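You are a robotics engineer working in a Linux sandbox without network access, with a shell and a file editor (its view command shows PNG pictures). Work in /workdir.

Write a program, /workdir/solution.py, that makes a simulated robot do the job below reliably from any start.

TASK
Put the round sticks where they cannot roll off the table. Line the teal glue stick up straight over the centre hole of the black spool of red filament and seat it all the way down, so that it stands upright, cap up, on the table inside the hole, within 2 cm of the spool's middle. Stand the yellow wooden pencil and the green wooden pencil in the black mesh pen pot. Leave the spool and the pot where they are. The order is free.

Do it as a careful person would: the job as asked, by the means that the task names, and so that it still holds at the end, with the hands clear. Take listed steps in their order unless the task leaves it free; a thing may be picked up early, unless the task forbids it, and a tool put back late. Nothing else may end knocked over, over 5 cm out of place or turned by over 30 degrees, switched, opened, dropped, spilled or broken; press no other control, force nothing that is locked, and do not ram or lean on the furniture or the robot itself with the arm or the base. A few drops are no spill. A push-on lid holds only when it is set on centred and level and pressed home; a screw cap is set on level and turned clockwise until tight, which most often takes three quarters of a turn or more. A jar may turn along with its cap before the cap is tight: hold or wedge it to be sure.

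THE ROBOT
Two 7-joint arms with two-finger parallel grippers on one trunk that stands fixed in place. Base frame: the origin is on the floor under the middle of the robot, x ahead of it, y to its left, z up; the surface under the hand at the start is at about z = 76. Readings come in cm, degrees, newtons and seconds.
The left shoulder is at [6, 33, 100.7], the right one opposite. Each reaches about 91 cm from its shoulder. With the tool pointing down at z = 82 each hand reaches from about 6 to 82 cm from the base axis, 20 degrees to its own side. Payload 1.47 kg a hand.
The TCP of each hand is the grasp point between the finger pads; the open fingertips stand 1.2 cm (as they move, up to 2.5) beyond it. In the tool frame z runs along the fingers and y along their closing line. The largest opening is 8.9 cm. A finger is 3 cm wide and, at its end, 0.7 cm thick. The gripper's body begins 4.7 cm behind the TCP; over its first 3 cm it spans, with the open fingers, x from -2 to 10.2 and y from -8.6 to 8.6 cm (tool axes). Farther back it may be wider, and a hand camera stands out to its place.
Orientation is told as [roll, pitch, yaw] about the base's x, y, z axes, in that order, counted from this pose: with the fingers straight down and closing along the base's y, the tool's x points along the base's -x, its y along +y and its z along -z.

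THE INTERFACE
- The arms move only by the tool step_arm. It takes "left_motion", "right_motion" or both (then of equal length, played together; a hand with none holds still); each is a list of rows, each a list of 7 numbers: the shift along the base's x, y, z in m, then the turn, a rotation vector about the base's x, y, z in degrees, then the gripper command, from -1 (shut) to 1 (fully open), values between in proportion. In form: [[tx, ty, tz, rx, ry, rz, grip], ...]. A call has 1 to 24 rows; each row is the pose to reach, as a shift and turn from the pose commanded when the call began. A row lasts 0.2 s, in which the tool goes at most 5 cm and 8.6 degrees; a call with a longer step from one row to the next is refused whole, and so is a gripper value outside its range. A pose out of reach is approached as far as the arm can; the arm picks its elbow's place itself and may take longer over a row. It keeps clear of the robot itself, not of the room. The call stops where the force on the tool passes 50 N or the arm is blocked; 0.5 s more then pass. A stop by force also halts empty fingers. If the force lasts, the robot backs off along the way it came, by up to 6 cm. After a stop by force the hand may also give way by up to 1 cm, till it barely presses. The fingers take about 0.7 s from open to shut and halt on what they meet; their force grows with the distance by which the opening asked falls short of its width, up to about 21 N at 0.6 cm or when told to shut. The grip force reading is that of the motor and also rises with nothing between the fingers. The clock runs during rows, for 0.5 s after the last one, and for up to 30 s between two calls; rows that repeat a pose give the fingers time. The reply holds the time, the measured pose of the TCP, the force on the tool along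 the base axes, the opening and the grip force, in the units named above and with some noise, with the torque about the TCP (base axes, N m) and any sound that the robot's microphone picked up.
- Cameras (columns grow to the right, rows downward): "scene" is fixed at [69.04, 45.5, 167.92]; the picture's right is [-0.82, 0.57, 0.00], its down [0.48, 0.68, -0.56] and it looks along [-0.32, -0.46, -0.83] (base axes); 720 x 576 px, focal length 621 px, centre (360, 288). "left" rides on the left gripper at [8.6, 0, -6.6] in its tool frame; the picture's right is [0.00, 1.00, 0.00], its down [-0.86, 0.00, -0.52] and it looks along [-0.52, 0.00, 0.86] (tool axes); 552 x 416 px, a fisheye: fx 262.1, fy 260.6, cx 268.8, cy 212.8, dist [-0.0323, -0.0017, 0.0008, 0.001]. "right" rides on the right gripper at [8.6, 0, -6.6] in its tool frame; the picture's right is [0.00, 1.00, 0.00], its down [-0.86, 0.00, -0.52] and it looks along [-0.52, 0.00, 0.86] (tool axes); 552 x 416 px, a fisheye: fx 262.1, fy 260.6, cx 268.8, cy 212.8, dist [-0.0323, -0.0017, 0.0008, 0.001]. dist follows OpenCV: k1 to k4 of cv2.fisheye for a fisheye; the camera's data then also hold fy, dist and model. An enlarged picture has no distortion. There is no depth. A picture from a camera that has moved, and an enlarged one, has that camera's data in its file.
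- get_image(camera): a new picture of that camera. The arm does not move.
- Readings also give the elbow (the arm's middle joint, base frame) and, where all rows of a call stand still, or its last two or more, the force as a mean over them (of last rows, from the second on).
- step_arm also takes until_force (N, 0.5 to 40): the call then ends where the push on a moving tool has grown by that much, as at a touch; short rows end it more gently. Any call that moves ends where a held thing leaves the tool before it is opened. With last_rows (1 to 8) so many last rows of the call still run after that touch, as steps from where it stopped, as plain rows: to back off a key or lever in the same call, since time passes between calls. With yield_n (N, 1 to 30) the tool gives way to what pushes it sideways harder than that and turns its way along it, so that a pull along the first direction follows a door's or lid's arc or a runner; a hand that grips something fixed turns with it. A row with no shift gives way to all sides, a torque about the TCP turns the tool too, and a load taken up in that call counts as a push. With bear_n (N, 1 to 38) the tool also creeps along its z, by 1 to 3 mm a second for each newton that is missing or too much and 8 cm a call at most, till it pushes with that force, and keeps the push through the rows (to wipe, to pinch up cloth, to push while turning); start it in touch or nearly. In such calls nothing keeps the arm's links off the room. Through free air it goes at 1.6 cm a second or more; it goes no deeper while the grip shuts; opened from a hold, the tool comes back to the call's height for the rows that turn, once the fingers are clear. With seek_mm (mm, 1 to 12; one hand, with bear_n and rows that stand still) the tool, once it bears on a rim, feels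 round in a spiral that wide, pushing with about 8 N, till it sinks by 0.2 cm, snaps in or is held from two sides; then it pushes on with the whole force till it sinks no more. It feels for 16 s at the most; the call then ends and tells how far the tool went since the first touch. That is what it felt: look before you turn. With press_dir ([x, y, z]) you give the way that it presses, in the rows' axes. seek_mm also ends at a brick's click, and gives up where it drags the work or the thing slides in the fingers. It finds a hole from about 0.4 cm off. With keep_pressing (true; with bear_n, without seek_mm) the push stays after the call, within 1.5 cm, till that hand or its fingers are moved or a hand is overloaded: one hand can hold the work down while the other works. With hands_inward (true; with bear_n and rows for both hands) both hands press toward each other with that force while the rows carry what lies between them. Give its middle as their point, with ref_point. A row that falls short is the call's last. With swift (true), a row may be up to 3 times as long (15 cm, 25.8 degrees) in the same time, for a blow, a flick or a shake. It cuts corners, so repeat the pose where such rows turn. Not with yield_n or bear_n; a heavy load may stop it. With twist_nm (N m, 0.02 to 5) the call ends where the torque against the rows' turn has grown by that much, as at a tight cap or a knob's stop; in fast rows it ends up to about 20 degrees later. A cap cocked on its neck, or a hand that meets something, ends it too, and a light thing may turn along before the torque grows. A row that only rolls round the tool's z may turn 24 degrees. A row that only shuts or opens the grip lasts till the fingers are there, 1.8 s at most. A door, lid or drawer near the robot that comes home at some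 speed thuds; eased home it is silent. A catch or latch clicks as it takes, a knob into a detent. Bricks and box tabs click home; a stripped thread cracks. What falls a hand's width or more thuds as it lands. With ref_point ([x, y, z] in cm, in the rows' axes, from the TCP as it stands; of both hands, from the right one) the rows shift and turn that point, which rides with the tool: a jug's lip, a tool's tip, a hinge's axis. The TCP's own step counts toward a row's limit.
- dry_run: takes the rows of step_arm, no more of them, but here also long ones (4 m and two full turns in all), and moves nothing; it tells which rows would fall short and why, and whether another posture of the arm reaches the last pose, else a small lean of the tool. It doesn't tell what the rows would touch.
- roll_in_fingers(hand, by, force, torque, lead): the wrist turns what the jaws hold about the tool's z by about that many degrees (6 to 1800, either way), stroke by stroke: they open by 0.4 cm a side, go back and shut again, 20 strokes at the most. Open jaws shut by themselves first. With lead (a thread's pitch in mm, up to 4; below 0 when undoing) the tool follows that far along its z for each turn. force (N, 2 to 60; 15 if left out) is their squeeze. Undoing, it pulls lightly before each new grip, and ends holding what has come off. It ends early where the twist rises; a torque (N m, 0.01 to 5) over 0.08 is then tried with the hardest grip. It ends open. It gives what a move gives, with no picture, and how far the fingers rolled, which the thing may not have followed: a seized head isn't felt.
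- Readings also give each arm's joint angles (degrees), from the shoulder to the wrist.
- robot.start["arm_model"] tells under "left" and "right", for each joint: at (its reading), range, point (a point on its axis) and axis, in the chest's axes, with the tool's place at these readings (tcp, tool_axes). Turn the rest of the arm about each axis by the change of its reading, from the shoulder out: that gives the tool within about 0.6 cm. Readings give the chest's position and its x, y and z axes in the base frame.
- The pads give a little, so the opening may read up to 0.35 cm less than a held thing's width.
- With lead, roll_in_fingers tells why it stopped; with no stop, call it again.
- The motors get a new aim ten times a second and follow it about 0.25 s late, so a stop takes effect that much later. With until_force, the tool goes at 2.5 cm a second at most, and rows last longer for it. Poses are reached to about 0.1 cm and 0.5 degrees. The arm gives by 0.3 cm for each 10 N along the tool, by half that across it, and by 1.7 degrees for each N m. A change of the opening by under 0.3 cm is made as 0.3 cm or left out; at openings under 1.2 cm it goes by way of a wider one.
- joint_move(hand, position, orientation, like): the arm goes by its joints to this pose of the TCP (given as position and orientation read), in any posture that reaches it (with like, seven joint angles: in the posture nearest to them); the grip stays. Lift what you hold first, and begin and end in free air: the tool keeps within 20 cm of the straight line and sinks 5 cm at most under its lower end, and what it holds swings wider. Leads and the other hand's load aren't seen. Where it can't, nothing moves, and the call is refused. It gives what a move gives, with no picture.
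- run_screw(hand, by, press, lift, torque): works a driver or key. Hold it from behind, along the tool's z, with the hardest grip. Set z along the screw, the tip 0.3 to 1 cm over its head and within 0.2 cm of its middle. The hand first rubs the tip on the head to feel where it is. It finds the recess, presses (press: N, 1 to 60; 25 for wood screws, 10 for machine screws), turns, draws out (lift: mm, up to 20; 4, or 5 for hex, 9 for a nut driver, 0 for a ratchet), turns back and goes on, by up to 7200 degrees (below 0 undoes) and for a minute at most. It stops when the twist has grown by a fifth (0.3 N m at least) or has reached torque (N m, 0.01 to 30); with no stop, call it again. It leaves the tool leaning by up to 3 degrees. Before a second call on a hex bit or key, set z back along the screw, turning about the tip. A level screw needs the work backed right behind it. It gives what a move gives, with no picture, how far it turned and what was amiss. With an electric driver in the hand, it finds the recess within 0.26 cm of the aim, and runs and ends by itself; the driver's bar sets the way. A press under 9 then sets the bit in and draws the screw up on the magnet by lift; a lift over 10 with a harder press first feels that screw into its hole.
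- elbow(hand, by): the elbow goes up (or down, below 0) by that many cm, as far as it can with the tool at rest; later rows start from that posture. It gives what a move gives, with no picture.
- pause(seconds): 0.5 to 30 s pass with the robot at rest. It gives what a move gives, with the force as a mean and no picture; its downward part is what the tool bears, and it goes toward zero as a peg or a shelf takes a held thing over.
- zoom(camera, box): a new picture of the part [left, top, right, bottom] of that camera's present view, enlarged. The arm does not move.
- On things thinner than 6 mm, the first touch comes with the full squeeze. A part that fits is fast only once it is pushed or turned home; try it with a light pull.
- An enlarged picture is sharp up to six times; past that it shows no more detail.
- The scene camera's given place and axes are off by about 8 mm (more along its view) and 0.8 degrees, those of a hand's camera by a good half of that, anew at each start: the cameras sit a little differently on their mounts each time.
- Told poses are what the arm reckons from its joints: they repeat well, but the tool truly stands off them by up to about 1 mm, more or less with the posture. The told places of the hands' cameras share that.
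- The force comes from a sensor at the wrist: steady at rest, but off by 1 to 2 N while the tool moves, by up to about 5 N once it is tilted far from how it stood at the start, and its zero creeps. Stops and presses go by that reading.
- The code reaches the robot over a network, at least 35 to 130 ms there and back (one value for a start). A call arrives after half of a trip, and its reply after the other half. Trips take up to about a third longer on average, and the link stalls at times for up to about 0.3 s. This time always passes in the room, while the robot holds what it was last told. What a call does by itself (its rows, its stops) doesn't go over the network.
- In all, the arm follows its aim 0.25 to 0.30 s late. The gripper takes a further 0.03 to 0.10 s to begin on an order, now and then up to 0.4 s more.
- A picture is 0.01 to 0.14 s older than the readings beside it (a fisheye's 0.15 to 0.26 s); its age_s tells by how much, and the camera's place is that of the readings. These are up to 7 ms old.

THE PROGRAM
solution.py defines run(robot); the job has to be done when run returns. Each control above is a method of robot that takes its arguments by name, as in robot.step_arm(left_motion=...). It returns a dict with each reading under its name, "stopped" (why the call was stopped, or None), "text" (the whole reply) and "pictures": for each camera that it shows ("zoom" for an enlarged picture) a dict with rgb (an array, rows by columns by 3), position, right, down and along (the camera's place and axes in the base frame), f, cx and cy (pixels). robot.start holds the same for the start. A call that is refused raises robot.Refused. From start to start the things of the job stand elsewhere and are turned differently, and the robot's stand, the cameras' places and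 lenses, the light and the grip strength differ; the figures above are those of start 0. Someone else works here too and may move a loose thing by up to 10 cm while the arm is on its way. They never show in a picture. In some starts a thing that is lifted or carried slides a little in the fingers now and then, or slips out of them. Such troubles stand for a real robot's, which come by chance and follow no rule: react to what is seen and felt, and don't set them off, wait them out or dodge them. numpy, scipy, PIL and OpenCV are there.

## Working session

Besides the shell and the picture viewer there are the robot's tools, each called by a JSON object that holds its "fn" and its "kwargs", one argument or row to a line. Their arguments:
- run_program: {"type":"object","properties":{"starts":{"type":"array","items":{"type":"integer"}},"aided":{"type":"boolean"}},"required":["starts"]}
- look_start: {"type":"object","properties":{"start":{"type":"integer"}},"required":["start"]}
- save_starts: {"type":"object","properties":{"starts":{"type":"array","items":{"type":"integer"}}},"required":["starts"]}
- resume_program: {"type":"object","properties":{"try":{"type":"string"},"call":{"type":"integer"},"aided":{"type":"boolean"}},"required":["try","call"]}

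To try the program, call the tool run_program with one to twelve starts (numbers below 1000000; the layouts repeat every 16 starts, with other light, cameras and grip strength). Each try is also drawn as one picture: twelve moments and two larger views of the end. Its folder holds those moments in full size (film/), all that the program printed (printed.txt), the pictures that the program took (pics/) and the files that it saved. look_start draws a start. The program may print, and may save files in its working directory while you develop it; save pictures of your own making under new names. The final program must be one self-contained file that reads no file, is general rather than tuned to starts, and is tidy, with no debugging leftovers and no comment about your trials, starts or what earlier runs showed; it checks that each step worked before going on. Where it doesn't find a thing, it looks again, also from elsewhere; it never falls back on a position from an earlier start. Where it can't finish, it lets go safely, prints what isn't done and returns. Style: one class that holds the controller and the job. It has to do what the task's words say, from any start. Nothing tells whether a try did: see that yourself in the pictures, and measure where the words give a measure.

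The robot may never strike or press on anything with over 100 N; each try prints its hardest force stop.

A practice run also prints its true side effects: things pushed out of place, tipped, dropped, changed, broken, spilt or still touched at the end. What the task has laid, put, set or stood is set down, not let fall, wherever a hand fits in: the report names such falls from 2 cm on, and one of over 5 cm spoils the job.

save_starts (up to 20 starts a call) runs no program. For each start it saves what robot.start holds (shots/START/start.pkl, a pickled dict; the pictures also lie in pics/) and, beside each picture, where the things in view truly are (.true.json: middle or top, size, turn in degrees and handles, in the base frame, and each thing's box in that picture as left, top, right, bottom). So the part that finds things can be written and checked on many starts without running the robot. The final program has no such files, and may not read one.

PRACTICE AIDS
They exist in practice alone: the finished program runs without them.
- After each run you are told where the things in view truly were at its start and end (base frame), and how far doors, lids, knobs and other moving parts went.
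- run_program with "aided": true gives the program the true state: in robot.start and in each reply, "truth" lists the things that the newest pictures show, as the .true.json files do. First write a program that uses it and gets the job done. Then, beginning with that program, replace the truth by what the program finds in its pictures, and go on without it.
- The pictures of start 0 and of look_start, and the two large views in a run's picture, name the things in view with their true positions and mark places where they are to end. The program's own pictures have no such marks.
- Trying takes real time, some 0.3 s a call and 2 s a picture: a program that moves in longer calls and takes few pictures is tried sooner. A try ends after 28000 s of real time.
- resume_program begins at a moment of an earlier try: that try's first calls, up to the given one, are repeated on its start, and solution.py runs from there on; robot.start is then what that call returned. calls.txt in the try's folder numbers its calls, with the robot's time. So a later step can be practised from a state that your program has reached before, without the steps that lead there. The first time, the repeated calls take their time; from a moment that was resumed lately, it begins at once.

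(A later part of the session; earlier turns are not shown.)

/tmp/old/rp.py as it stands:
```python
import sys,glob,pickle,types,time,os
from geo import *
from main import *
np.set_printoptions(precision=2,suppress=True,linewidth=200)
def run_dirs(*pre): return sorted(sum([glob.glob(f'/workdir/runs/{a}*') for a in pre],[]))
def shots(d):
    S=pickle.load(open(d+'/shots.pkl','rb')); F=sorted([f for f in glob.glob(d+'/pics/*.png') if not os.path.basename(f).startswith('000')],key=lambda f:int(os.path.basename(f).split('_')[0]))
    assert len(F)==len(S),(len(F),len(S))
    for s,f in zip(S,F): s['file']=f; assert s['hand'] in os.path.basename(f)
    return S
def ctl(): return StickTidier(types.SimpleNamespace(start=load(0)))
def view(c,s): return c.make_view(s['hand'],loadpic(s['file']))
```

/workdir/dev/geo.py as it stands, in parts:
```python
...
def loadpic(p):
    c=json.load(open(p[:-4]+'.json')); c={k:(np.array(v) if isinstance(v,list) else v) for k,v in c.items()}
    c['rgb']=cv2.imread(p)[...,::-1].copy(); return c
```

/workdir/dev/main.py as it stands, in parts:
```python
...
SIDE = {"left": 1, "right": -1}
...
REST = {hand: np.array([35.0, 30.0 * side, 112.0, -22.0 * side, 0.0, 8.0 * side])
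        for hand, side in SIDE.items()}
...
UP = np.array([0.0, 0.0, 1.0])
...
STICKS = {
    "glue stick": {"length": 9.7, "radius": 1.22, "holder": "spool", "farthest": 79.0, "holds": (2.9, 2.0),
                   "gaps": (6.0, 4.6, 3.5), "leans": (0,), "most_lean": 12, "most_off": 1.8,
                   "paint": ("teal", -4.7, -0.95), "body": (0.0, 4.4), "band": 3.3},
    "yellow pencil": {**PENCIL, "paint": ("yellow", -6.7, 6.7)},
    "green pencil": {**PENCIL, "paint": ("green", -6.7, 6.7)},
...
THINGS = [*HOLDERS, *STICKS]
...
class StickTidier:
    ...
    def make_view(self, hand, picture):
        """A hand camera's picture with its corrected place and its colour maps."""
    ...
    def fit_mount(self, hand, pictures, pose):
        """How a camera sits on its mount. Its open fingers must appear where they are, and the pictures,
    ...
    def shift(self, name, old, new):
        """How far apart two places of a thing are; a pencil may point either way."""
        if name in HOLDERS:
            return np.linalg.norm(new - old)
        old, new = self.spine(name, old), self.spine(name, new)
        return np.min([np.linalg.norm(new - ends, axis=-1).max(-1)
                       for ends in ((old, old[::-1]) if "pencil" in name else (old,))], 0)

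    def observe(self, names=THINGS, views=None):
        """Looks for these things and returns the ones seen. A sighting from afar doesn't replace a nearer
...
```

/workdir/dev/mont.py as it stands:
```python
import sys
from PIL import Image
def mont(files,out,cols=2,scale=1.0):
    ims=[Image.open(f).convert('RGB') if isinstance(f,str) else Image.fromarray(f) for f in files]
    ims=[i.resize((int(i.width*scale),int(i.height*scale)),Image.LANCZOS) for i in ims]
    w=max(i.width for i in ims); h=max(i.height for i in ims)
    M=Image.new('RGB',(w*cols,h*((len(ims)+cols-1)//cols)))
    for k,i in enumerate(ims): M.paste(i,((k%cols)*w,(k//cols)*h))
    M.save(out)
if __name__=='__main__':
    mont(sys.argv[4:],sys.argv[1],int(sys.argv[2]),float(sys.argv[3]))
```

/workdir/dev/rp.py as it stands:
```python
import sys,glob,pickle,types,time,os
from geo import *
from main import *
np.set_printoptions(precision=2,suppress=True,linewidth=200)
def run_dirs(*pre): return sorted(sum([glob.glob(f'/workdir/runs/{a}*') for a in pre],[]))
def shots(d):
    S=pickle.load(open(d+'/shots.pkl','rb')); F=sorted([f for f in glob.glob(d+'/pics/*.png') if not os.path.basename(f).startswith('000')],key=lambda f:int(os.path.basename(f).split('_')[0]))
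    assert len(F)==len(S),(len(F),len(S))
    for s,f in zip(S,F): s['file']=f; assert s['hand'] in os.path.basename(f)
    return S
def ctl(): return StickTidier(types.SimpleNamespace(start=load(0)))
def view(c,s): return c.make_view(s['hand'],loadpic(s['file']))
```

```bash
cd /workdir/runs; python3 - <<'E'
import glob,sys
sys.path.insert(0,'/workdir/dev')
from PIL import Image, ImageDraw
import numpy as np
from mont import mont
ims=[]
for d in sorted(glob.glob('028_start*')):
    f=sorted(glob.glob(d+'/film/11_*'))[0]
    i=Image.open(f).convert('RGB'); i=i.crop((0,int(i.height*.42),i.width,i.height))
    ImageDraw.Draw(i).text((5,5),d,fill='red'); ims.append(np.array(i))
print(ims[0].shape)
mont(ims,'/tmp/ends028.png',3,0.8)
E
```

```text
(232, 640, 3)
```

View /tmp/ends028.png

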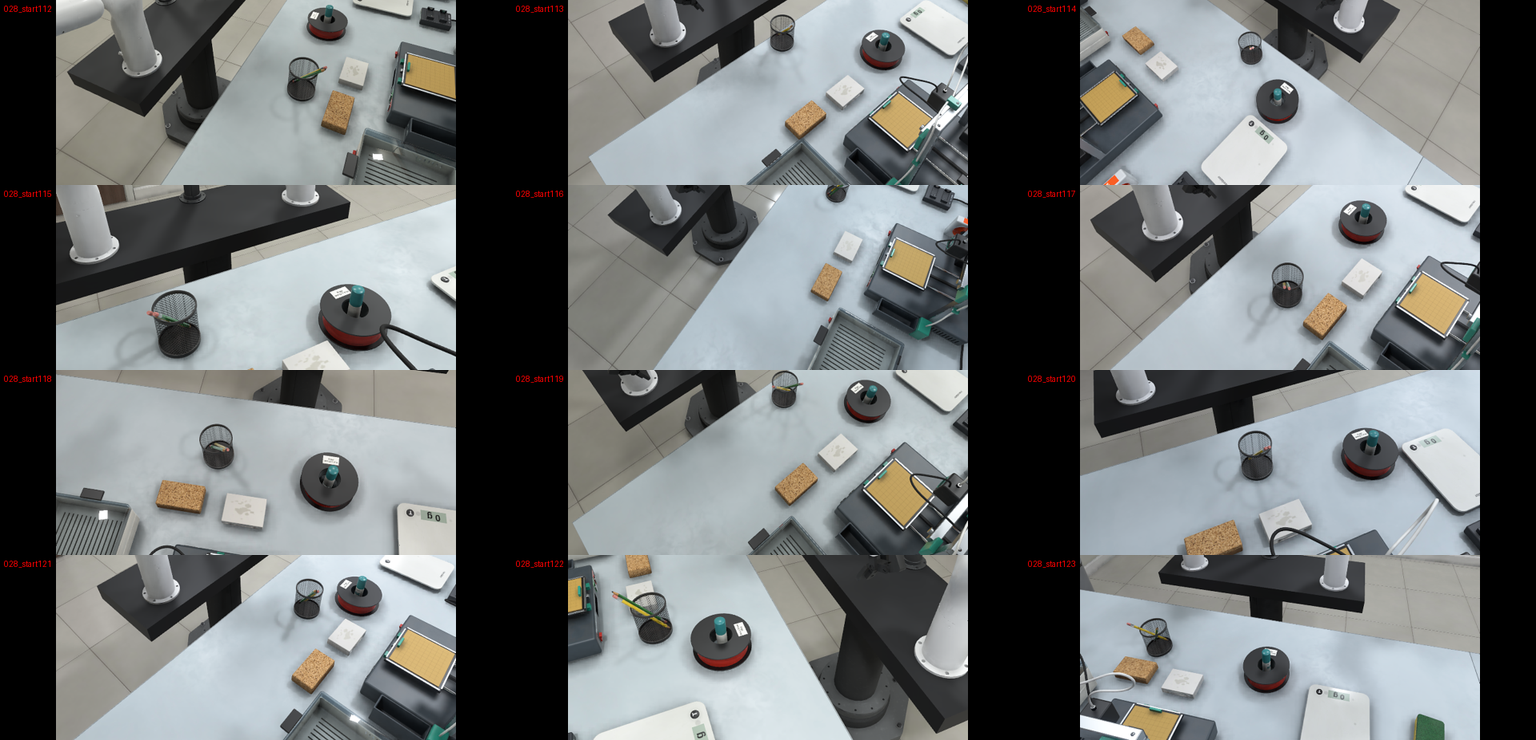

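```bash
cd /workdir/runs; python3 ../dev/mont.py /tmp/m.png 3 0.8 028_start116/film/11_* $(ls 028_start113/film/* | sed -n '1p;9p') $(ls 028_start114/film/* | sed -n '1p;7p;8p'); ls 028_start113/film 028_start114/film 028_start119/film
```

```text
028_start113/film:
00_0s.png
01_19s.png
02_39s.png
03_58s.png
04_77s.png
05_100s.png
06_112s.png
07_139s.png
08_168s.png
09_205s.png
10_247s.png
11_282s.png

028_start114/film:
00_0s.png
01_23s.png
02_44s.png
03_62s.png
04_81s.png
05_100s.png
06_127s.png
07_153s.png
08_184s.png
09_218s.png
10_260s.png
11_292s.png

028_start119/film:
00_0s.png
01_19s.png
02_37s.png
03_49s.png
04_67s.png
05_84s.png
06_105s.png
07_127s.png
08_156s.png
09_173s.png
10_206s.png
11_244s.png
```

View /tmp/m.png

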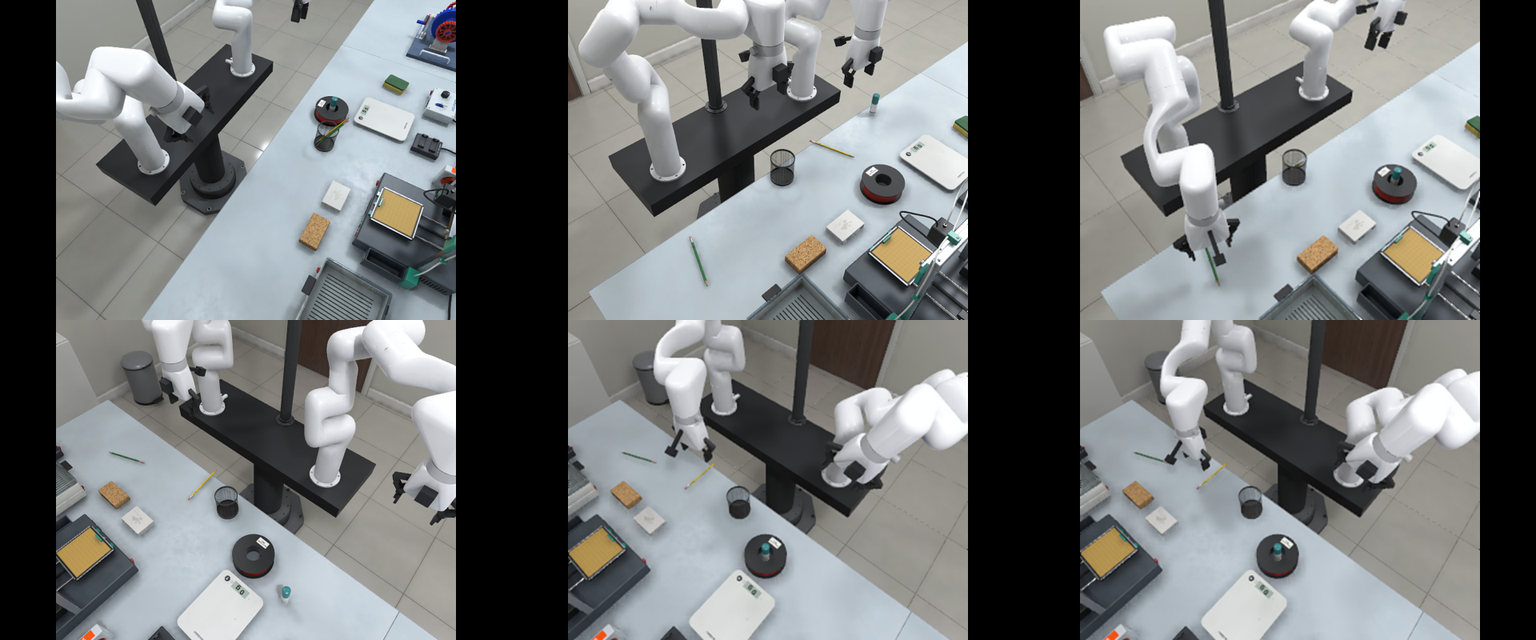

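{"fn": "run_program", "kwargs": {
  "starts": [124,125,126,127,128,129,130,131,132,133,134,135]
}}

```text
start 124: the program ran to its end; ended at 304 s after 175 calls; force stops 0; side effects: none; picture: runs/029_start124/film.png
truly, at the start (base frame, cm): glue stick middle [48.5, 48.1, 80.8], turned -127.0 degrees; table near end top [50.0, 3.0, 76.0], turned -90.0 degrees; pencil middle [34.8, 11.8, 76.4], turned -79.0 degrees; pen pot middle [48.6, -29.0, 80.9], turned 94.0 degrees; pencil middle [48.1, -42.4, 76.4], turned -175.0 degrees; filament spool middle [46.2, 10.8, 78.2], turned -90.0 degrees
truly, at the end (base frame, cm): glue stick middle [46.4, 10.9, 80.8], turned -135.0 degrees; table near end top [50.0, 3.0, 76.0], turned -90.0 degrees; pencil middle [49.0, -30.6, 83.5], turned 126.0 degrees; pen pot middle [48.6, -29.0, 80.9], turned 94.0 degrees; pencil middle [49.6, -30.2, 83.4], turned 126.0 degrees; filament spool middle [46.2, 10.8, 78.2], turned -90.0 degrees; parts scale tare button middle [59.4, 33.5, 77.9], slid to -0.0 (shut 0.0, open 0.2)
truly, parts that move: parts scale tare button slides from 0 (shut) to 2 (open) mm: -0 at the start, -0 to -0 on the way, -0 at the end; front left charger contact slides from 0 (shut) to 3 (open) mm: -0 at the start, -0 to -0 on the way, -0 at the end; servo tester knob turns from -80 (shut) to 80 (open) degrees: -0 at the start, -0 to -0 on the way, -0 at the end; servo tester switch turns from -12 (shut) to 12 (open) degrees: -12 at the start, -12 to -12 on the way, -12 at the end; servo horn turns from -88 (shut) to 88 (open) degrees: -0 at the start, -0 to -0 on the way, -0 at the end; front right charger contact slides from 0 (shut) to 3 (open) mm: -0 at the start,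 -0 to -0 on the way, -0 at the end; rear left charger contact slides from 0 (shut) to 3 (open) mm: -0 at the start, -0 to -0 on the way, -0 at the end; bed carriage slides from 0 (shut) to 130 (open) mm: 0 at the start, 0 to 0 on the way, 0 at the end
The green pencil: it is not where it was seen before

start 125: the program ran to its end; ended at 232 s after 158 calls; force stops 0; side effects: none; picture: runs/029_start125/film.png
truly, at the start (base frame, cm): glue stick middle [44.7, 42.1, 80.8], turned -133.0 degrees; table near end top [50.0, 8.0, 76.0], turned -90.0 degrees; pencil middle [45.7, 12.7, 76.4], turned 110.0 degrees; pen pot middle [35.9, -1.8, 80.9], turned -99.0 degrees; pencil middle [50.5, -26.6, 76.4], turned -50.0 degrees; parts scale tare button middle [59.4, 38.5, 77.9], slid to -0.0 (shut 0.0, open 0.2); filament spool middle [62.8, 17.3, 78.2], turned -90.0 degrees
truly, at the end (base frame, cm): glue stick middle [62.8, 17.2, 80.8], turned -142.0 degrees; table near end top [50.0, 8.0, 76.0], turned -90.0 degrees; pencil middle [35.2, -3.1, 83.5], turned 71.0 degrees; pen pot middle [35.9, -1.8, 80.9], turned -99.0 degrees; pencil middle [35.0, -0.3, 83.5], turned -30.0 degrees; parts scale tare button middle [59.4, 38.5, 77.9], slid to -0.0 (shut 0.0, open 0.2)
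truly, parts that move: parts scale tare button slides from 0 (shut) to 2 (open) mm: -0 at the start, -0 to -0 on the way, -0 at the end; front left charger contact slides from 0 (shut) to 3 (open) mm: -0 at the start, -0 to -0 on the way, -0 at the end; front right charger contact slides from 0 (shut) to 3 (open) mm: -0 at the start, -0 to -0 on the way, -0 at the end; printer switch turns from -12 (shut) to 12 (open) degrees: -12 at the start, -12 to -12 on the way, -12 at the end; rear left charger contact slides from 0 (shut) to 3 (open) mm: -0 at the start, -0 to -0 on the way, -0 at the end; bed carriage slides from 0 (shut) to 130 (open) mm: 0 at the start, 0 to 0 on the way, 0 at the end; printer stop key slides from 0 (shut) to 2 (open) mm: -0 at the start, -0 to -0 on the way, -0 at the end; print head slides from -60 (shut) to 60 (open) mm: 0 at the start, 0 to 0 on the way, 0 at the end
The green pencil: it is not where it was seen before

start 126: the program ran to its end; ended at 288 s after 176 calls; force stops 0; side effects: none; picture: runs/029_start126/film.png
truly, at the start (base frame, cm): glue stick middle [51.8, 26.3, 80.8], turned 94.0 degrees; table near end top [60.0, 3.0, 76.0], turned -90.0 degrees; pencil middle [52.2, 5.9, 76.4], turned -133.0 degrees; pen pot middle [55.4, -8.7, 80.9], turned 71.0 degrees; pencil middle [57.0, -34.5, 76.4], turned -114.0 degrees; sanding block middle [74.0, -22.0, 77.5], turned -90.0 degrees
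truly, at the end (base frame, cm): glue stick middle [74.3, 12.9, 80.8], turned 146.0 degrees; table near end top [60.0, 3.0, 76.0], turned -90.0 degrees; pencil middle [56.3, -10.2, 83.6], turned -42.0 degrees; pen pot middle [55.4, -8.7, 80.9], turned 71.0 degrees; pencil middle [56.7, -9.5, 83.5], turned 138.0 degrees
truly, parts that move: parts scale tare button slides from 0 (shut) to 2 (open) mm: -0 at the start, -0 to -0 on the way, -0 at the end; printer switch turns from -12 (shut) to 12 (open) degrees: -12 at the start, -12 to -12 on the way, -12 at the end; front right charger contact slides from 0 (shut) to 3 (open) mm: -0 at the start, -0 to -0 on the way, -0 at the end; bed carriage slides from 0 (shut) to 130 (open) mm: 0 at the start, 0 to 0 on the way, 0 at the end; print head slides from -60 (shut) to 60 (open) mm: 0 at the start, 0 to 0 on the way, 0 at the end; printer gantry slides from 0 (shut) to 135 (open) mm: 0 at the start, 0 to 0 on the way, 0 at the end; print key slides from 0 (shut) to 2 (open) mm: -0 at the start, -0 to -0 on the way, -0 at the end; rear right charger contact slides from 0 (shut) to 3 (open) mm: -0 at the start, -0 to -0 on the way, -0 at the end
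The yellow pencil: stopped in row 15 (left hand): the held thing left the tool; the commanded pose is now the measured one

start 127: the program ran to its end; ended at 225 s after 143 calls; force stops 0; side effects: none; picture: runs/029_start127/film.png
truly, at the start (base frame, cm): glue stick middle [49.4, 26.1, 80.8], turned -31.0 degrees; table near end top [55.0, 3.0, 76.0], turned -90.0 degrees; pencil middle [43.3, 19.6, 76.4], turned 177.0 degrees; pen pot middle [42.4, -9.1, 80.9], turned -128.0 degrees; pencil middle [43.2, -31.4, 76.4], turned -56.0 degrees
truly, at the end (base frame, cm): glue stick middle [61.2, 8.8, 80.8], turned -25.0 degrees; table near end top [55.0, 3.0, 76.0], turned -90.0 degrees; pencil middle [43.8, -8.0, 83.5], turned -170.0 degrees; pen pot middle [42.4, -9.1, 80.9], turned -128.0 degrees; pencil middle [41.8, -7.7, 83.5], turned -86.0 degrees
truly, parts that move: parts scale tare button slides from 0 (shut) to 2 (open) mm: -0 at the start, -0 to -0 on the way, -0 at the end; printer switch turns from -12 (shut) to 12 (open) degrees: -12 at the start, -12 to -12 on the way, -12 at the end; print key slides from 0 (shut) to 2 (open) mm: -0 at the start, -0 to -0 on the way, -0 at the end; bed carriage slides from 0 (shut) to 130 (open) mm: 0 at the start, 0 to 0 on the way, 0 at the end; printer stop key slides from 0 (shut) to 2 (open) mm: -0 at the start, -0 to -0 on the way, -0 at the end; print head slides from -60 (shut) to 60 (open) mm: 0 at the start, 0 to 0 on the way, 0 at the end; printer gantry slides from 0 (shut) to 135 (open) mm: 0 at the start, 0 to 0 on the way, 0 at the end; filament dryer switch turns from -12 (shut) to 12 (open) degrees: -12 at the start, -12 to -12 on the way, -12 at the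 end

start 128: the program ran to its end; ended at 261 s after 164 calls; force stops 0; side effects: none; picture: runs/029_start128/film.png
truly, at the start (base frame, cm): glue stick middle [39.6, 13.2, 80.8], turned 163.0 degrees; table near end top [55.0, -2.0, 76.0], turned -90.0 degrees; pencil middle [48.1, 29.0, 76.4], turned -6.0 degrees; pen pot middle [57.3, -23.2, 80.9], turned -143.0 degrees; pencil middle [54.5, -40.1, 76.4], turned -42.0 degrees; sanding block middle [69.0, -27.0, 77.5], turned -90.0 degrees; filament spool middle [56.5, 7.6, 78.2], turned -90.0 degrees; printed bearing block middle [70.0, -11.0, 77.1], turned -90.0 degrees
truly, at the end (base frame, cm): glue stick middle [56.5, 7.7, 80.8], turned 167.0 degrees; table near end top [55.0, -2.0, 76.0], turned -90.0 degrees; pencil middle [58.1, -24.8, 83.6], turned -36.0 degrees; pen pot middle [57.3, -23.2, 80.9], turned -143.0 degrees; pencil middle [58.5, -22.3, 83.5], turned -128.0 degrees
truly, parts that move: parts scale tare button slides from 0 (shut) to 2 (open) mm: -0 at the start, -0 to -0 on the way, -0 at the end; printer switch turns from -12 (shut) to 12 (open) degrees: -12 at the start, -12 to -12 on the way, -12 at the end; print key slides from 0 (shut) to 2 (open) mm: -0 at the start, -0 to -0 on the way, -0 at the end; bed carriage slides from 0 (shut) to 130 (open) mm: 0 at the start, 0 to 0 on the way, 0 at the end; printer stop key slides from 0 (shut) to 2 (open) mm: -0 at the start, -0 to -0 on the way, -0 at the end; print head slides from -60 (shut) to 60 (open) mm: 0 at the start, 0 to 0 on the way, 0 at the end; filament dryer lid turns from 0 (shut) to 105 (open) degrees: -0 at the start, -0 to -0 on the way, -0 at the end; turntable switch turns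 from -12 (shut) to 12 (open) degrees: -12 at the start, -12 to -12 on the way, -12 at the end
The green pencil: it is not where it was seen before

start 129: the program ran to its end; ended at 240 s after 155 calls; force stops 0; side effects: none; picture: runs/029_start129/film.png
truly, at the start (base frame, cm): glue stick middle [36.0, 42.4, 80.8], turned -55.0 degrees; table near end top [50.0, 3.0, 76.0], turned -90.0 degrees; pencil middle [38.6, 16.1, 76.4], turned 20.0 degrees; pen pot middle [36.7, -6.4, 80.9], turned 36.0 degrees; pencil middle [44.3, -46.4, 76.4], turned -18.0 degrees; filament spool middle [62.1, 15.3, 78.2], turned -90.0 degrees
truly, at the end (base frame, cm): glue stick middle [62.2, 15.3, 80.8], turned -47.0 degrees; table near end top [50.0, 3.0, 76.0], turned -90.0 degrees; pencil middle [36.3, -7.9, 83.5], turned 90.0 degrees; pen pot middle [36.7, -6.4, 80.9], turned 36.0 degrees; pencil middle [38.0, -8.1, 83.9], turned -64.0 degrees; parts scale tare button middle [59.4, 33.5, 77.9], slid to -0.0 (shut 0.0, open 0.2)
truly, parts that move: parts scale tare button slides from 0 (shut) to 2 (open) mm: -0 at the start, -0 to -0 on the way, -0 at the end; bed carriage slides from 0 (shut) to 130 (open) mm: 0 at the start, 0 to 0 on the way, 0 at the end; print key slides from 0 (shut) to 2 (open) mm: -0 at the start, -0 to -0 on the way, -0 at the end; printer stop key slides from 0 (shut) to 2 (open) mm: -0 at the start, -0 to -0 on the way, -0 at the end; print head slides from -60 (shut) to 60 (open) mm: 0 at the start, 0 to 0 on the way, 0 at the end; printer switch turns from -12 (shut) to 12 (open) degrees: -12 at the start, -12 to -12 on the way, -12 at the end; front left charger contact slides from 0 (shut) to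 3 (open) mm: -0 at the start, -0 to -0 on the way, -0 at the end; rear left charger contact slides from 0 (shut) to 3 (open) mm: -0 at the start, -0 to -0 on the way, -0 at the end

start 130: the program ran to its end; ended at 314 s after 194 calls; force stops 0; side effects: none; picture: runs/029_start130/film.png
truly, at the start (base frame, cm): glue stick middle [57.5, 51.2, 80.8], turned -62.0 degrees; table near end top [55.0, 3.0, 76.0], turned -90.0 degrees; pencil middle [43.1, -0.6, 76.4], turned -173.0 degrees; pen pot middle [45.0, 15.0, 80.9], turned -45.0 degrees; pencil middle [54.2, -35.4, 76.4], turned -70.0 degrees; printed bearing block middle [70.0, -6.0, 77.1], turned -90.0 degrees
truly, at the end (base frame, cm): glue stick middle [53.4, 35.1, 80.8], turned -59.0 degrees; table near end top [55.0, 3.0, 76.0], turned -90.0 degrees; pencil middle [46.6, 15.6, 83.5], turned -134.0 degrees; pen pot middle [45.1, 14.9, 80.9], turned -44.0 degrees; pencil middle [45.8, 16.5, 83.6], turned -140.0 degrees; filament spool middle [53.3, 34.9, 78.2], turned -90.0 degrees
truly, parts that move: parts scale tare button slides from 0 (shut) to 2 (open) mm: -0 at the start, -0 to -0 on the way, -0 at the end; servo tester switch turns from -12 (shut) to 12 (open) degrees: -12 at the start, -12 to -12 on the way, -12 at the end; servo tester knob turns from -80 (shut) to 80 (open) degrees: -0 at the start, -0 to -0 on the way, -0 at the end; front right charger contact slides from 0 (shut) to 3 (open) mm: -0 at the start, -0 to -0 on the way, -0 at the end; servo horn turns from -88 (shut) to 88 (open) degrees: -0 at the start, -0 to -0 on the way, -0 at the end; front left charger contact slides from 0 (shut) to 3 (open) mm: -0 at the start, -0 to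 -0 on the way, -0 at the end; rear left charger contact slides from 0 (shut) to 3 (open) mm: -0 at the start, -0 to -0 on the way, -0 at the end; rear right charger contact slides from 0 (shut) to 3 (open) mm: -0 at the start, -0 to -0 on the way, -0 at the end
The green pencil: stopped in row 4 (right hand): the held thing left the tool; the commanded pose is now the measured one

start 131: the program ran to its end; ended at 268 s after 174 calls; force stops 0; side effects: none; picture: runs/029_start131/film.png
truly, at the start (base frame, cm): glue stick middle [47.7, 34.9, 80.8], turned -105.0 degrees; table near end top [50.0, 8.0, 76.0], turned -90.0 degrees; pencil middle [42.3, 17.4, 76.4], turned -164.0 degrees; pen pot middle [47.5, -21.0, 80.9], turned 6.0 degrees; pencil middle [37.2, -0.9, 76.4], turned 32.0 degrees; filament spool middle [58.9, 12.4, 78.2], turned -90.0 degrees; sanding block middle [64.0, -17.0, 77.5], turned -90.0 degrees; printed bearing block middle [65.0, -1.0, 77.1], turned -90.0 degrees
truly, at the end (base frame, cm): glue stick middle [58.9, 12.5, 80.8], turned -119.0 degrees; table near end top [50.0, 8.0, 76.0], turned -90.0 degrees; pencil middle [48.3, -22.6, 83.6], turned -41.0 degrees; pen pot middle [47.5, -21.0, 80.9], turned 6.0 degrees; pencil middle [48.8, -21.7, 83.5], turned 136.0 degrees; parts scale tare button middle [59.4, 38.5, 77.9], slid to -0.0 (shut 0.0, open 0.2)
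truly, parts that move: parts scale tare button slides from 0 (shut) to 2 (open) mm: -0 at the start, -0 to -0 on the way, -0 at the end; printer switch turns from -12 (shut) to 12 (open) degrees: -12 at the start, -12 to -12 on the way, -12 at the end; front left charger contact slides from 0 (shut) to 3 (open) mm: -0 at the start, -0 to -0 on the way, -0 at the end; rear left charger contact slides from 0 (shut) to 3 (open) mm: -0 at the start, -0 to -0 on the way, -0 at the end; bed carriage slides from 0 (shut) to 130 (open) mm: 0 at the start, 0 to 0 on the way, 0 at the end; print key slides from 0 (shut) to 2 (open) mm: -0 at the start, -0 to -0 on the way, -0 at the end; printer stop key slides from 0 (shut) to 2 (open) mm: -0 at the start, -0 to -0 on the way, -0 at the end; printer gantry slides from 0 (shut) to 135 (open) mm: 0 at the start, 0 to 0 on the way, 0 at the end
The glue stick: stopped in row 11 (left hand): the held thing left the tool; the commanded pose is now the measured one

start 132: the program ran to its end; ended at 238 s after 152 calls; force stops 0; side effects: none; picture: runs/029_start132/film.png
truly, at the start (base frame, cm): glue stick middle [55.5, 36.6, 80.8], turned -62.0 degrees; table near end top [60.0, -2.0, 76.0], turned -90.0 degrees; pencil middle [49.8, -2.5, 76.4], turned 97.0 degrees; pen pot middle [61.3, 9.1, 80.9], turned -111.0 degrees; pencil middle [61.0, -47.4, 76.4], turned 28.0 degrees; filament spool middle [57.0, 25.4, 78.2], turned -90.0 degrees
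truly, at the end (base frame, cm): glue stick middle [56.9, 25.3, 80.8], turned -64.0 degrees; table near end top [60.0, -2.0, 76.0], turned -90.0 degrees; pencil middle [62.5, 10.3, 83.6], turned 35.0 degrees; pen pot middle [61.3, 9.1, 80.9], turned -111.0 degrees; pencil middle [63.1, 9.2, 83.7], turned 32.0 degrees; filament spool middle [57.0, 25.4, 78.2], turned -90.0 degrees
truly, parts that move: parts scale tare button slides from 0 (shut) to 2 (open) mm: -0 at the start, -0 to -0 on the way, -0 at the end; front left charger contact slides from 0 (shut) to 3 (open) mm: -0 at the start, -0 to -0 on the way, -0 at the end; servo tester switch turns from -12 (shut) to 12 (open) degrees: -12 at the start, -12 to -12 on the way, -12 at the end; servo horn turns from -88 (shut) to 88 (open) degrees: -0 at the start, -0 to -0 on the way, -0 at the end; front right charger contact slides from 0 (shut) to 3 (open) mm: -0 at the start, -0 to -0 on the way, -0 at the end; rear right charger contact slides from 0 (shut) to 3 (open) mm: -0 at the start, -0 to -0 on the way, -0 at the end; rear left charger contact slides from 0 (shut) to 3 (open) mm: -0 at the start, -0 to -0 on the way, -0 at the end; printer switch turns from -12 (shut) to 12 (open) degrees: -12 at the start, -12 to -12 on the way, -12 at the end

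start 133: the program ran to its end; ended at 296 s after 169 calls; force stops 0; side effects: none; picture: runs/029_start133/film.png
truly, at the start (base frame, cm): glue stick middle [44.7, 2.2, 80.8], turned -171.0 degrees; table near end top [50.0, -2.0, 76.0], turned -90.0 degrees; pencil middle [36.8, 7.7, 76.4], turned -93.0 degrees; pen pot middle [52.0, -27.9, 80.9], turned 101.0 degrees; pencil middle [41.4, -35.3, 76.4], turned 60.0 degrees; filament spool middle [54.4, 5.3, 78.2], turned -90.0 degrees; sanding block middle [64.0, -27.0, 77.5], turned -90.0 degrees; printed bearing block middle [65.0, -11.0, 77.1], turned -90.0 degrees; filament dryer switch middle [70.2, -38.0, 78.5], turned to -12.0 degrees (shut -12.0, open 12.0)
truly, at the end (base frame, cm): glue stick middle [54.6, 5.2, 80.8], turned -151.0 degrees; table near end top [50.0, -2.0, 76.0], turned -90.0 degrees; pencil middle [53.7, -28.4, 83.6], turned 130.0 degrees; pen pot middle [52.0, -27.9, 80.9], turned 101.0 degrees; pencil middle [53.0, -29.0, 83.4], turned 131.0 degrees; parts scale tare button middle [59.4, 28.5, 77.9], slid to -0.0 (shut 0.0, open 0.2)
truly, parts that move: filament dryer switch turns from -12 (shut) to 12 (open) degrees: -12 at the start, -12 to -12 on the way, -12 at the end; parts scale tare button slides from 0 (shut) to 2 (open) mm: -0 at the start, -0 to -0 on the way, -0 at the end; print key slides from 0 (shut) to 2 (open) mm: -0 at the start, -0 to -0 on the way, -0 at the end; printer stop key slides from 0 (shut) to 2 (open) mm: -0 at the start, -0 to -0 on the way, -0 at the end; bed carriage slides from 0 (shut) to 130 (open) mm: 0 at the start, 0 to 0 on the way, 0 at the end; printer switch turns from -12 (shut) to 12 (open) degrees: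 -12 at the start, -12 to -12 on the way, -12 at the end; print head slides from -60 (shut) to 60 (open) mm: 0 at the start, 0 to 0 on the way, 0 at the end; turntable switch turns from -12 (shut) to 12 (open) degrees: -12 at the start, -12 to -12 on the way, -12 at the end
The yellow pencil: it is not where it was seen before

start 134: the program ran to its end; ended at 254 s after 167 calls; force stops 0; side effects: none; picture: runs/029_start134/film.png
truly, at the start (base frame, cm): glue stick middle [46.4, 20.3, 80.8], turned -149.0 degrees; table near end top [60.0, -2.0, 76.0], turned -90.0 degrees; pencil middle [46.7, -7.4, 76.4], turned -76.0 degrees; pen pot middle [60.9, -20.4, 80.9], turned -46.0 degrees; pencil middle [70.1, -39.9, 76.4], turned 143.0 degrees; filament spool middle [64.6, 8.6, 78.2], turned -90.0 degrees
truly, at the end (base frame, cm): glue stick middle [64.5, 8.6, 80.8], turned -154.0 degrees; table near end top [60.0, -2.0, 76.0], turned -90.0 degrees; pencil middle [61.9, -19.2, 83.5], turned -142.0 degrees; pen pot middle [60.9, -20.4, 80.9], turned -46.0 degrees; pencil middle [62.6, -20.0, 83.7], turned 43.0 degrees
truly, parts that move: printer switch turns from -12 (shut) to 12 (open) degrees: -12 at the start, -12 to -12 on the way, -12 at the end; bed carriage slides from 0 (shut) to 130 (open) mm: 0 at the start, 0 to 0 on the way, 0 at the end; print key slides from 0 (shut) to 2 (open) mm: -0 at the start, -0 to -0 on the way, -0 at the end; printer stop key slides from 0 (shut) to 2 (open) mm: -0 at the start, -0 to -0 on the way, -0 at the end; print head slides from -60 (shut) to 60 (open) mm: 0 at the start, 0 to 0 on the way, 0 at the end; parts scale tare button slides from 0 (shut) to 2 (open) mm: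 -0 at the start, -0 to -0 on the way, -0 at the end; front left charger contact slides from 0 (shut) to 3 (open) mm: -0 at the start, -0 to -0 on the way, -0 at the end; filament dryer switch turns from -12 (shut) to 12 (open) degrees: -12 at the start, -12 to -12 on the way, -12 at the end
The green pencil: it is not where it was seen before
The green pencil: it is not where it was seen before

start 135: the program ran to its end; ended at 240 s after 157 calls; force stops 0; side effects: none; picture: runs/029_start135/film.png
truly, at the start (base frame, cm): glue stick middle [52.7, 36.1, 80.8], turned 100.0 degrees; table near end top [55.0, 8.0, 76.0], turned -90.0 degrees; pencil middle [60.7, 29.2, 76.4], turned 9.0 degrees; pen pot middle [44.6, 0.2, 80.9], turned 131.0 degrees; pencil middle [55.6, -35.6, 76.4], turned -156.0 degrees; filament spool middle [64.1, 18.9, 78.2], turned -90.0 degrees; parts scale tare button middle [64.4, 38.5, 77.9], slid to -0.0 (shut 0.0, open 0.2)
truly, at the end (base frame, cm): glue stick middle [64.1, 19.1, 80.8], turned 103.0 degrees; table near end top [55.0, 8.0, 76.0], turned -90.0 degrees; pencil middle [45.1, -1.3, 83.5], turned 98.0 degrees; pen pot middle [44.6, 0.2, 80.9], turned 131.0 degrees; pencil middle [46.1, 1.0, 83.5], turned 180.0 degrees
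truly, parts that move: parts scale tare button slides from 0 (shut) to 2 (open) mm: -0 at the start, -0 to -0 on the way, -0 at the end; printer switch turns from -12 (shut) to 12 (open) degrees: -12 at the start, -12 to -12 on the way, -12 at the end; front left charger contact slides from 0 (shut) to 3 (open) mm: -0 at the start, -0 to -0 on the way, -0 at the end; rear left charger contact slides from 0 (shut) to 3 (open) mm: -0 at the start, -0 to -0 on the way, -0 at the end; front right charger contact slides from 0 (shut) to 3 (open) mm: -0 at the start, -0 to -0 on the way, -0 at the end; bed carriage slides from 0 (shut) to 130 (open) mm: 0 at the start, 0 to 0 on the way, 0 at the end; print key slides from 0 (shut) to 2 (open) mm: -0 at the start, -0 to -0 on the way, -0 at the end; printer stop key slides from 0 (shut) to 2 (open) mm: -0 at the start, -0 to -0 on the way, -0 at the end
The yellow pencil: it is not where it was seen before
```

```bash
cd /workdir/runs; head -c 2500 029_start134/calls.txt; echo; ls 029_start134/pics | grep png | tr '\n' ' '; cat ../dev/geo.py | head -40
```

```text
1 1.3 s step_arm
2 3.9 s step_arm
3 4.7 s step_arm
4 6.9 s step_arm
5 9.2 s step_arm
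6 10.2 s pause
7 10.3 s get_image
8 13.8 s step_arm
9 14.8 s pause
10 14.9 s get_image
11 18.0 s step_arm
12 19.0 s pause
13 19.1 s get_image
14 27.4 s step_arm
15 28.5 s pause
16 28.6 s get_image
17 32.0 s step_arm
18 33.1 s pause
19 33.1 s get_image
20 36.2 s step_arm
21 37.2 s pause
22 37.3 s get_image
23 41.6 s get_image
24 41.7 s get_image
25 44.7 s dry_run
26 45.0 s dry_run
27 47.9 s step_arm
28 49.1 s step_arm
29 49.1 s get_image
30 49.2 s get_image
31 54.3 s step_arm
32 54.3 s get_image
33 54.4 s get_image
34 57.3 s step_arm
35 57.4 s get_image
36 57.4 s get_image
37 60.1 s step_arm
38 61.3 s step_arm
39 62.1 s step_arm
40 62.2 s get_image
41 62.3 s get_image
42 63.6 s dry_run
43 68.1 s step_arm
44 68.1 s get_image
45 68.3 s get_image
46 71.9 s step_arm
47 74.0 s step_arm
48 74.1 s get_image
49 74.2 s get_image
50 75.6 s step_arm
51 76.8 s step_arm
52 78.8 s step_arm
53 79.9 s step_arm
54 79.9 s get_image
55 80.0 s get_image
56 82.2 s step_arm
57 86.1 s step_arm
58 86.1 s get_image
59 86.2 s get_image
60 88.3 s dry_run
61 88.6 s dry_run
62 92.8 s step_arm
63 94.0 s step_arm
64 94.1 s get_image
65 94.2 s get_image
66 98.8 s step_arm
67 98.8 s get_image
68 98.9 s get_image
69 101.9 s step_arm
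70 101.9 s get_image
71 102.0 s get_image
72 104.9 s step_arm
73 106.2 s step_arm
74 107.0 s step_arm
75 107.1 s get_image
76 107.2 s get_image
77 108.6 s dry_run
78 113.5 s step_arm
79 114.5 s step_arm
80 114.5 s get_image
81 114.7 s get_image
82 120.9 s step_arm
83 121.9 s step_arm
84 124.7 s step_arm
85 124.7 s get_image
86 124.8 s get_image
87 126.0 s step_arm
88 127.2 s step_arm
89 130.5 s step_arm
90 131.7 s step_arm
91 131.8 s get_image
92 131.9 s get_image
93 134.3 s step_arm
94 139.0 s step_arm
95 142.2 s step_arm
96 142.3 s get_image
97 142.4 s get_image
98 147.1 s dry_run
99 147.8 s dry_run
100 151.7 s step_arm
101 152.9 s step_arm
102 152.9 s get_image
103 153.1 s get_image
104 157.7 s step_arm
105 157.7 s get_image
106 157.8 s get_image
107 160.4 s step_arm
108 160.5 s get_image
109 160.6 s get_image
110 163.0 s step_arm
111 164.2 s step_arm
112 167.7 s step_arm
113 167.8 s get_image
114 167.9 s get_image
115 172.8 s dry_run
116 173.5 s dry_run
117 177.0 s step_arm
118 178.2 s step_arm
119 178.3 s get_image
120 178.3 s get_image
121 181.5 s step_arm
122 183.1 s step_arm
123 186.1 s step_arm
124 186.2 s get_image
125 186.3 s get_image
126 191.5 s dry_run
127 192.1 s 
000_left.png 000_right.png 000_scene.png 008_left.png 012_left.png 016_left.png 020_right.png 024_right.png 027_right.png 028_left.png 030_right.png 036_left.png 037_right.png 040_left.png 041_right.png 043_left.png 044_right.png 049_left.png 050_right.png 054_left.png 055_right.png 059_left.png 060_right.png 066_left.png 067_right.png 071_left.png 072_right.png 078_left.png 079_right.png 082_left.png 083_right.png 085_left.png 086_right.png 091_left.png 092_right.png 097_left.png 098_right.png 103_left.png 104_right.png 110_left.png 111_right.png 116_left.png 117_right.png 123_left.png 124_right.png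 127_left.png 128_right.png 130_left.png 131_right.png 136_left.png 137_right.png 143_left.png 144_right.png 148_left.png 149_right.png 156_left.png 157_right.png 159_left.png 160_right.png 162_left.png 163_right.png 168_left.png 169_right.png 174_left.png 175_right.png 179_left.png 180_right.png 186_left.png 187_right.png 192_left.png 193_right.png import numpy as np, cv2, pickle, json
from scipy.spatial.transform import Rotation as Rot
R0=np.diag([-1.,1.,-1.])
def rot(e): return Rot.from_euler('xyz',e,degrees=True).as_matrix()@R0
def proj(c,P):
    A=np.array([c['right'],c['down'],c['along']]); q=(np.asarray(P,float)-c['position'])@A.T
    if c.get('model')=='fisheye':
        r=np.hypot(q[...,0],q[...,1]); t=np.arctan2(r,q[...,2]); k=c['dist']
        s=t*(1+k[0]*t**2+k[1]*t**4+k[2]*t**6+k[3]*t**8)/np.maximum(r,1e-9)
        return np.stack([c['cx']+c['f']*s*q[...,0],c['cy']+c['fy']*s*q[...,1]],-1)
    return np.stack([c['cx']+c['f']*q[...,0]/q[...,2],c['cy']+c['f']*q[...,1]/q[...,2]],-1)
def ortho(c,O,U,V,ur,vr,res):
    u=np.arange(ur[0],ur[1],res); v=np.arange(vr[0],vr[1],res)
    P=np.asarray(O)+u[None,:,None]*np.asarray(U)+v[:,None,None]*np.asarray(V)
    m=proj(c,P).astype(np.float32)-0.5
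    return cv2.remap(c['rgb'],m[...,0],m[...,1],cv2.INTER_CUBIC)
def grid(im,ur,vr,res,step=2):
    im=im.copy()
    for u in range(int(np.ceil(ur[0]/step))*step,int(ur[1])+1,step):
        x=int((u-ur[0])/res); cv2.line(im,(x,0),(x,im.shape[0]),(255,0,0) if u==0 else (0,160,255),1); cv2.putText(im,str(u),(x+1,10),0,0.35,(255,255,0),1)
    for v in range(int(np.ceil(vr[0]/step))*step,int(vr[1])+1,step):
        y=int((v-vr[0])/res); cv2.line(im,(0,y),(im.shape[1],y),(255,0,0) if v==0 else (0,160,255),1); cv2.putText(im,str(v),(1,y-1),0,0.35,(255,255,0),1)
    return im
def load(i): return pickle.load(open(f'/workdir/shots/{i}/start.pkl','rb'))
def loadpic(p):
    c=json.load(open(p[:-4]+'.json')); c={k:(np.array(v) if isinstance(v,list) else v) for k,v in c.items()}
    c['rgb']=cv2.imread(p)[...,::-1].copy(); return c
```

```bash
cd /workdir/dev; cat > t_rep.py <<'E'
from rp import *
import re
for name in sys.argv[1:]:
    d=run_dirs(name)[0]
    F=sorted([f for f in glob.glob(d+'/pics/*.png') if not os.path.basename(f).startswith('000')],key=lambda f:int(os.path.basename(f).split('_')[0]))
    c=ctl()
    for k,h in enumerate(SIDE):
        c.mount_error[h]=c.fit_mount(h,[loadpic(f) for f in F[3*k:3*k+3]],REST[h])
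    print(name)
    for l,r in zip(F[6::2],F[7::2]):
        V=[c.make_view('left',loadpic(l)),c.make_view('right',loadpic(r))]
        old=dict(c.places); seen=c.observe(THINGS,V)
        for n in STICKS:
            if n in old and n in seen and c.places[n][2]<77.5 and (c.shift(n,old[n],c.places[n])>1.2):
                u=old[n][3:]; dd=c.places[n][:3]-old[n][:3]
                print('  ',os.path.basename(l),n,old[n],'->',c.places[n],f'along {dd@u:.1f} across {dd@np.cross(UP,u):.1f} turn {np.degrees(np.arccos(min(1,abs(u@c.places[n][3:])))):.0f} range {c.ranges[n]:.0f}')
E
for s in 028_start113 028_start114 028_start119 029_start124 029_start125 029_start128 029_start133 029_start134 029_start135 028_start115; do python3 t_rep.py $s > /tmp/rep_$s.txt 2>&1 & done; wait; cat /tmp/rep_02*.txt
```

```text
028_start113
   143_left.png green pencil [ 44.96 -46.62  76.38   0.95  -0.31   0.  ] -> [ 43.86 -55.6   76.38   0.94  -0.33   0.  ] along 1.8 across -8.9 turn 1 range 18
   172_left.png green pencil [ 43.67 -55.46  76.38   0.94  -0.35   0.  ] -> [ 38.6  -53.66  76.38   0.94  -0.35   0.  ] along -5.4 across -0.1 turn 0 range 21
028_start114
   099_left.png yellow pencil [42.69 -0.49 76.38  0.99  0.13  0.  ] -> [43.54 -8.12 76.38  1.    0.03  0.  ] along -0.1 across -7.7 turn 6 range 19
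   179_left.png green pencil [ 54.35 -35.97  76.38   0.35  -0.94   0.  ] -> [ 54.88 -37.27  76.38   0.34  -0.94   0.  ] along 1.4 across 0.0 turn 0 range 19
028_start115
   092_left.png green pencil [37.83 -0.55 76.38  0.85  0.53  0.  ] -> [39.19  0.28 76.38  0.84  0.54  0.  ] along 1.6 across -0.0 turn 1 range 18
   153_left.png yellow pencil [42.02 17.21 76.38  0.96  0.29  0.  ] -> [41.96 -3.47 76.38  0.39  0.92  0.  ] along -6.1 across -19.8 turn 50 range 53
   168_left.png yellow pencil [42.13 -3.44 76.38  0.39  0.92  0.  ] -> [44.53 -8.85 76.38  0.4   0.92  0.  ] along -4.0 across -4.3 turn 0 range 14
028_start119
   091_left.png yellow pencil [61.57 29.33 76.38  0.99  0.15  0.  ] -> [62.97 29.63 76.38  0.99  0.16  0.  ] along 1.4 across 0.1 turn 1 range 18
   132_left.png green pencil [ 55.23 -35.6   76.38   0.91   0.42   0.  ] -> [ 52.76 -28.01  76.38   0.93   0.37   0.  ] along 0.9 across 7.9 turn 3 range 18
   160_left.png green pencil [ 52.87 -28.05  76.38   0.93   0.37   0.  ] -> [ 51.5  -28.52  76.38   0.93   0.37   0.  ] along -1.4 across 0.1 turn 0 range 18
029_start124
   087_left.png green pencil [ 47.86 -42.57  76.38   1.     0.08   0.  ] -> [ 52.15 -37.88  76.38   1.     0.06   0.  ] along 4.7 across 4.3 turn 1 range 14
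   116_left.png green pencil [ 52.23 -37.81  76.38   1.     0.07   0.  ] -> [ 47.53 -38.16  76.38   1.     0.07   0.  ] along -4.7 across -0.0 turn 0 range 21
   174_left.png yellow pencil [35.02 11.63 76.38 -0.19  0.98  0.  ] -> [35.41 10.38 76.38 -0.19  0.98  0.  ] along -1.3 across -0.1 turn 0 range 19
029_start125
   133_left.png green pencil [ 50.87 -26.97  76.38   0.64  -0.77   0.  ] -> [ 44.45 -31.1   76.38   0.61  -0.79   0.  ] along -1.0 across -7.6 turn 2 range 19
   157_left.png green pencil [ 44.52 -31.06  76.38   0.61  -0.79   0.  ] -> [ 45.55 -32.42  76.38   0.62  -0.78   0.  ] along 1.7 across -0.0 turn 1 range 19
029_start128
   088_left.png green pencil [ 55.08 -40.52  76.38   0.74  -0.67   0.  ] -> [ 63.96 -44.27  76.38   0.75  -0.66   0.  ] along 9.1 across 3.2 turn 1 range 12
   117_left.png green pencil [ 63.77 -44.23  76.38   0.75  -0.66   0.  ] -> [ 65.09 -45.15  76.38   0.75  -0.66   0.  ] along 1.6 across 0.2 turn 0 range 19
   163_left.png yellow pencil [48.87 28.79 76.38  0.99 -0.11  0.  ] -> [44.07 29.3  76.38  0.99 -0.11  0.  ] along -4.8 across -0.0 turn 0 range 21
029_start133
   136_left.png yellow pencil [36.94  7.16 76.38  0.05  1.    0.  ] -> [44.83  7.39 76.38  0.05  1.    0.  ] along 0.7 across -7.9 turn 0 range 19
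029_start134
   091_left.png yellow pencil [46.88 -8.13 76.38 -0.24  0.97 -0.  ] -> [47.36 -9.32 76.38 -0.24  0.97 -0.  ] along -1.3 across -0.2 turn 0 range 17
   130_left.png green pencil [ 69.66 -39.6   76.38   0.8   -0.6    0.  ] -> [ 64.11 -42.99  76.38   0.8   -0.6    0.  ] along -2.4 across -6.0 turn 0 range 15
   168_left.png green pencil [ 64.23 -43.14  76.38   0.81  -0.59   0.  ] -> [ 65.65 -44.15  76.38   0.8   -0.59   0.  ] along 1.7 across 0.0 turn 0 range 18
029_start135
   085_left.png yellow pencil [61.36 29.2  76.38  0.99  0.16  0.  ] -> [51.66 30.57 76.38  0.99  0.14  0.  ] along -9.4 across 2.9 turn 1 range 11
   111_left.png yellow pencil [52.29 30.69 76.38  0.99  0.13  0.  ] -> [53.63 30.79 76.38  0.99  0.14  0.  ] along 1.3 across -0.1 turn 1 range 18
   156_left.png green pencil [ 55.47 -35.74  76.38   0.91   0.41   0.  ] -> [ 50.88 -37.88  76.38   0.9    0.43   0.  ] along -5.1 across -0.1 turn 1 range 22
```

```bash
cd /workdir/dev; cat > ends.py <<'E'
import glob,sys
from PIL import Image, ImageDraw
import numpy as np
from mont import mont
ims=[]
for d in sorted(glob.glob('/workdir/runs/'+sys.argv[1]+'_start*')):
    f=sorted(glob.glob(d+'/film/11_*'))[0]
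    i=Image.open(f).convert('RGB'); i=i.crop((70,int(i.height*.15),i.width-70,i.height))
    ImageDraw.Draw(i).text((5,5),d[-8:],fill='red'); ims.append(np.array(i))
mont(ims,'/tmp/ends.png',4,0.85)
E
python3 ends.py 029
```

```text
(no output)
```

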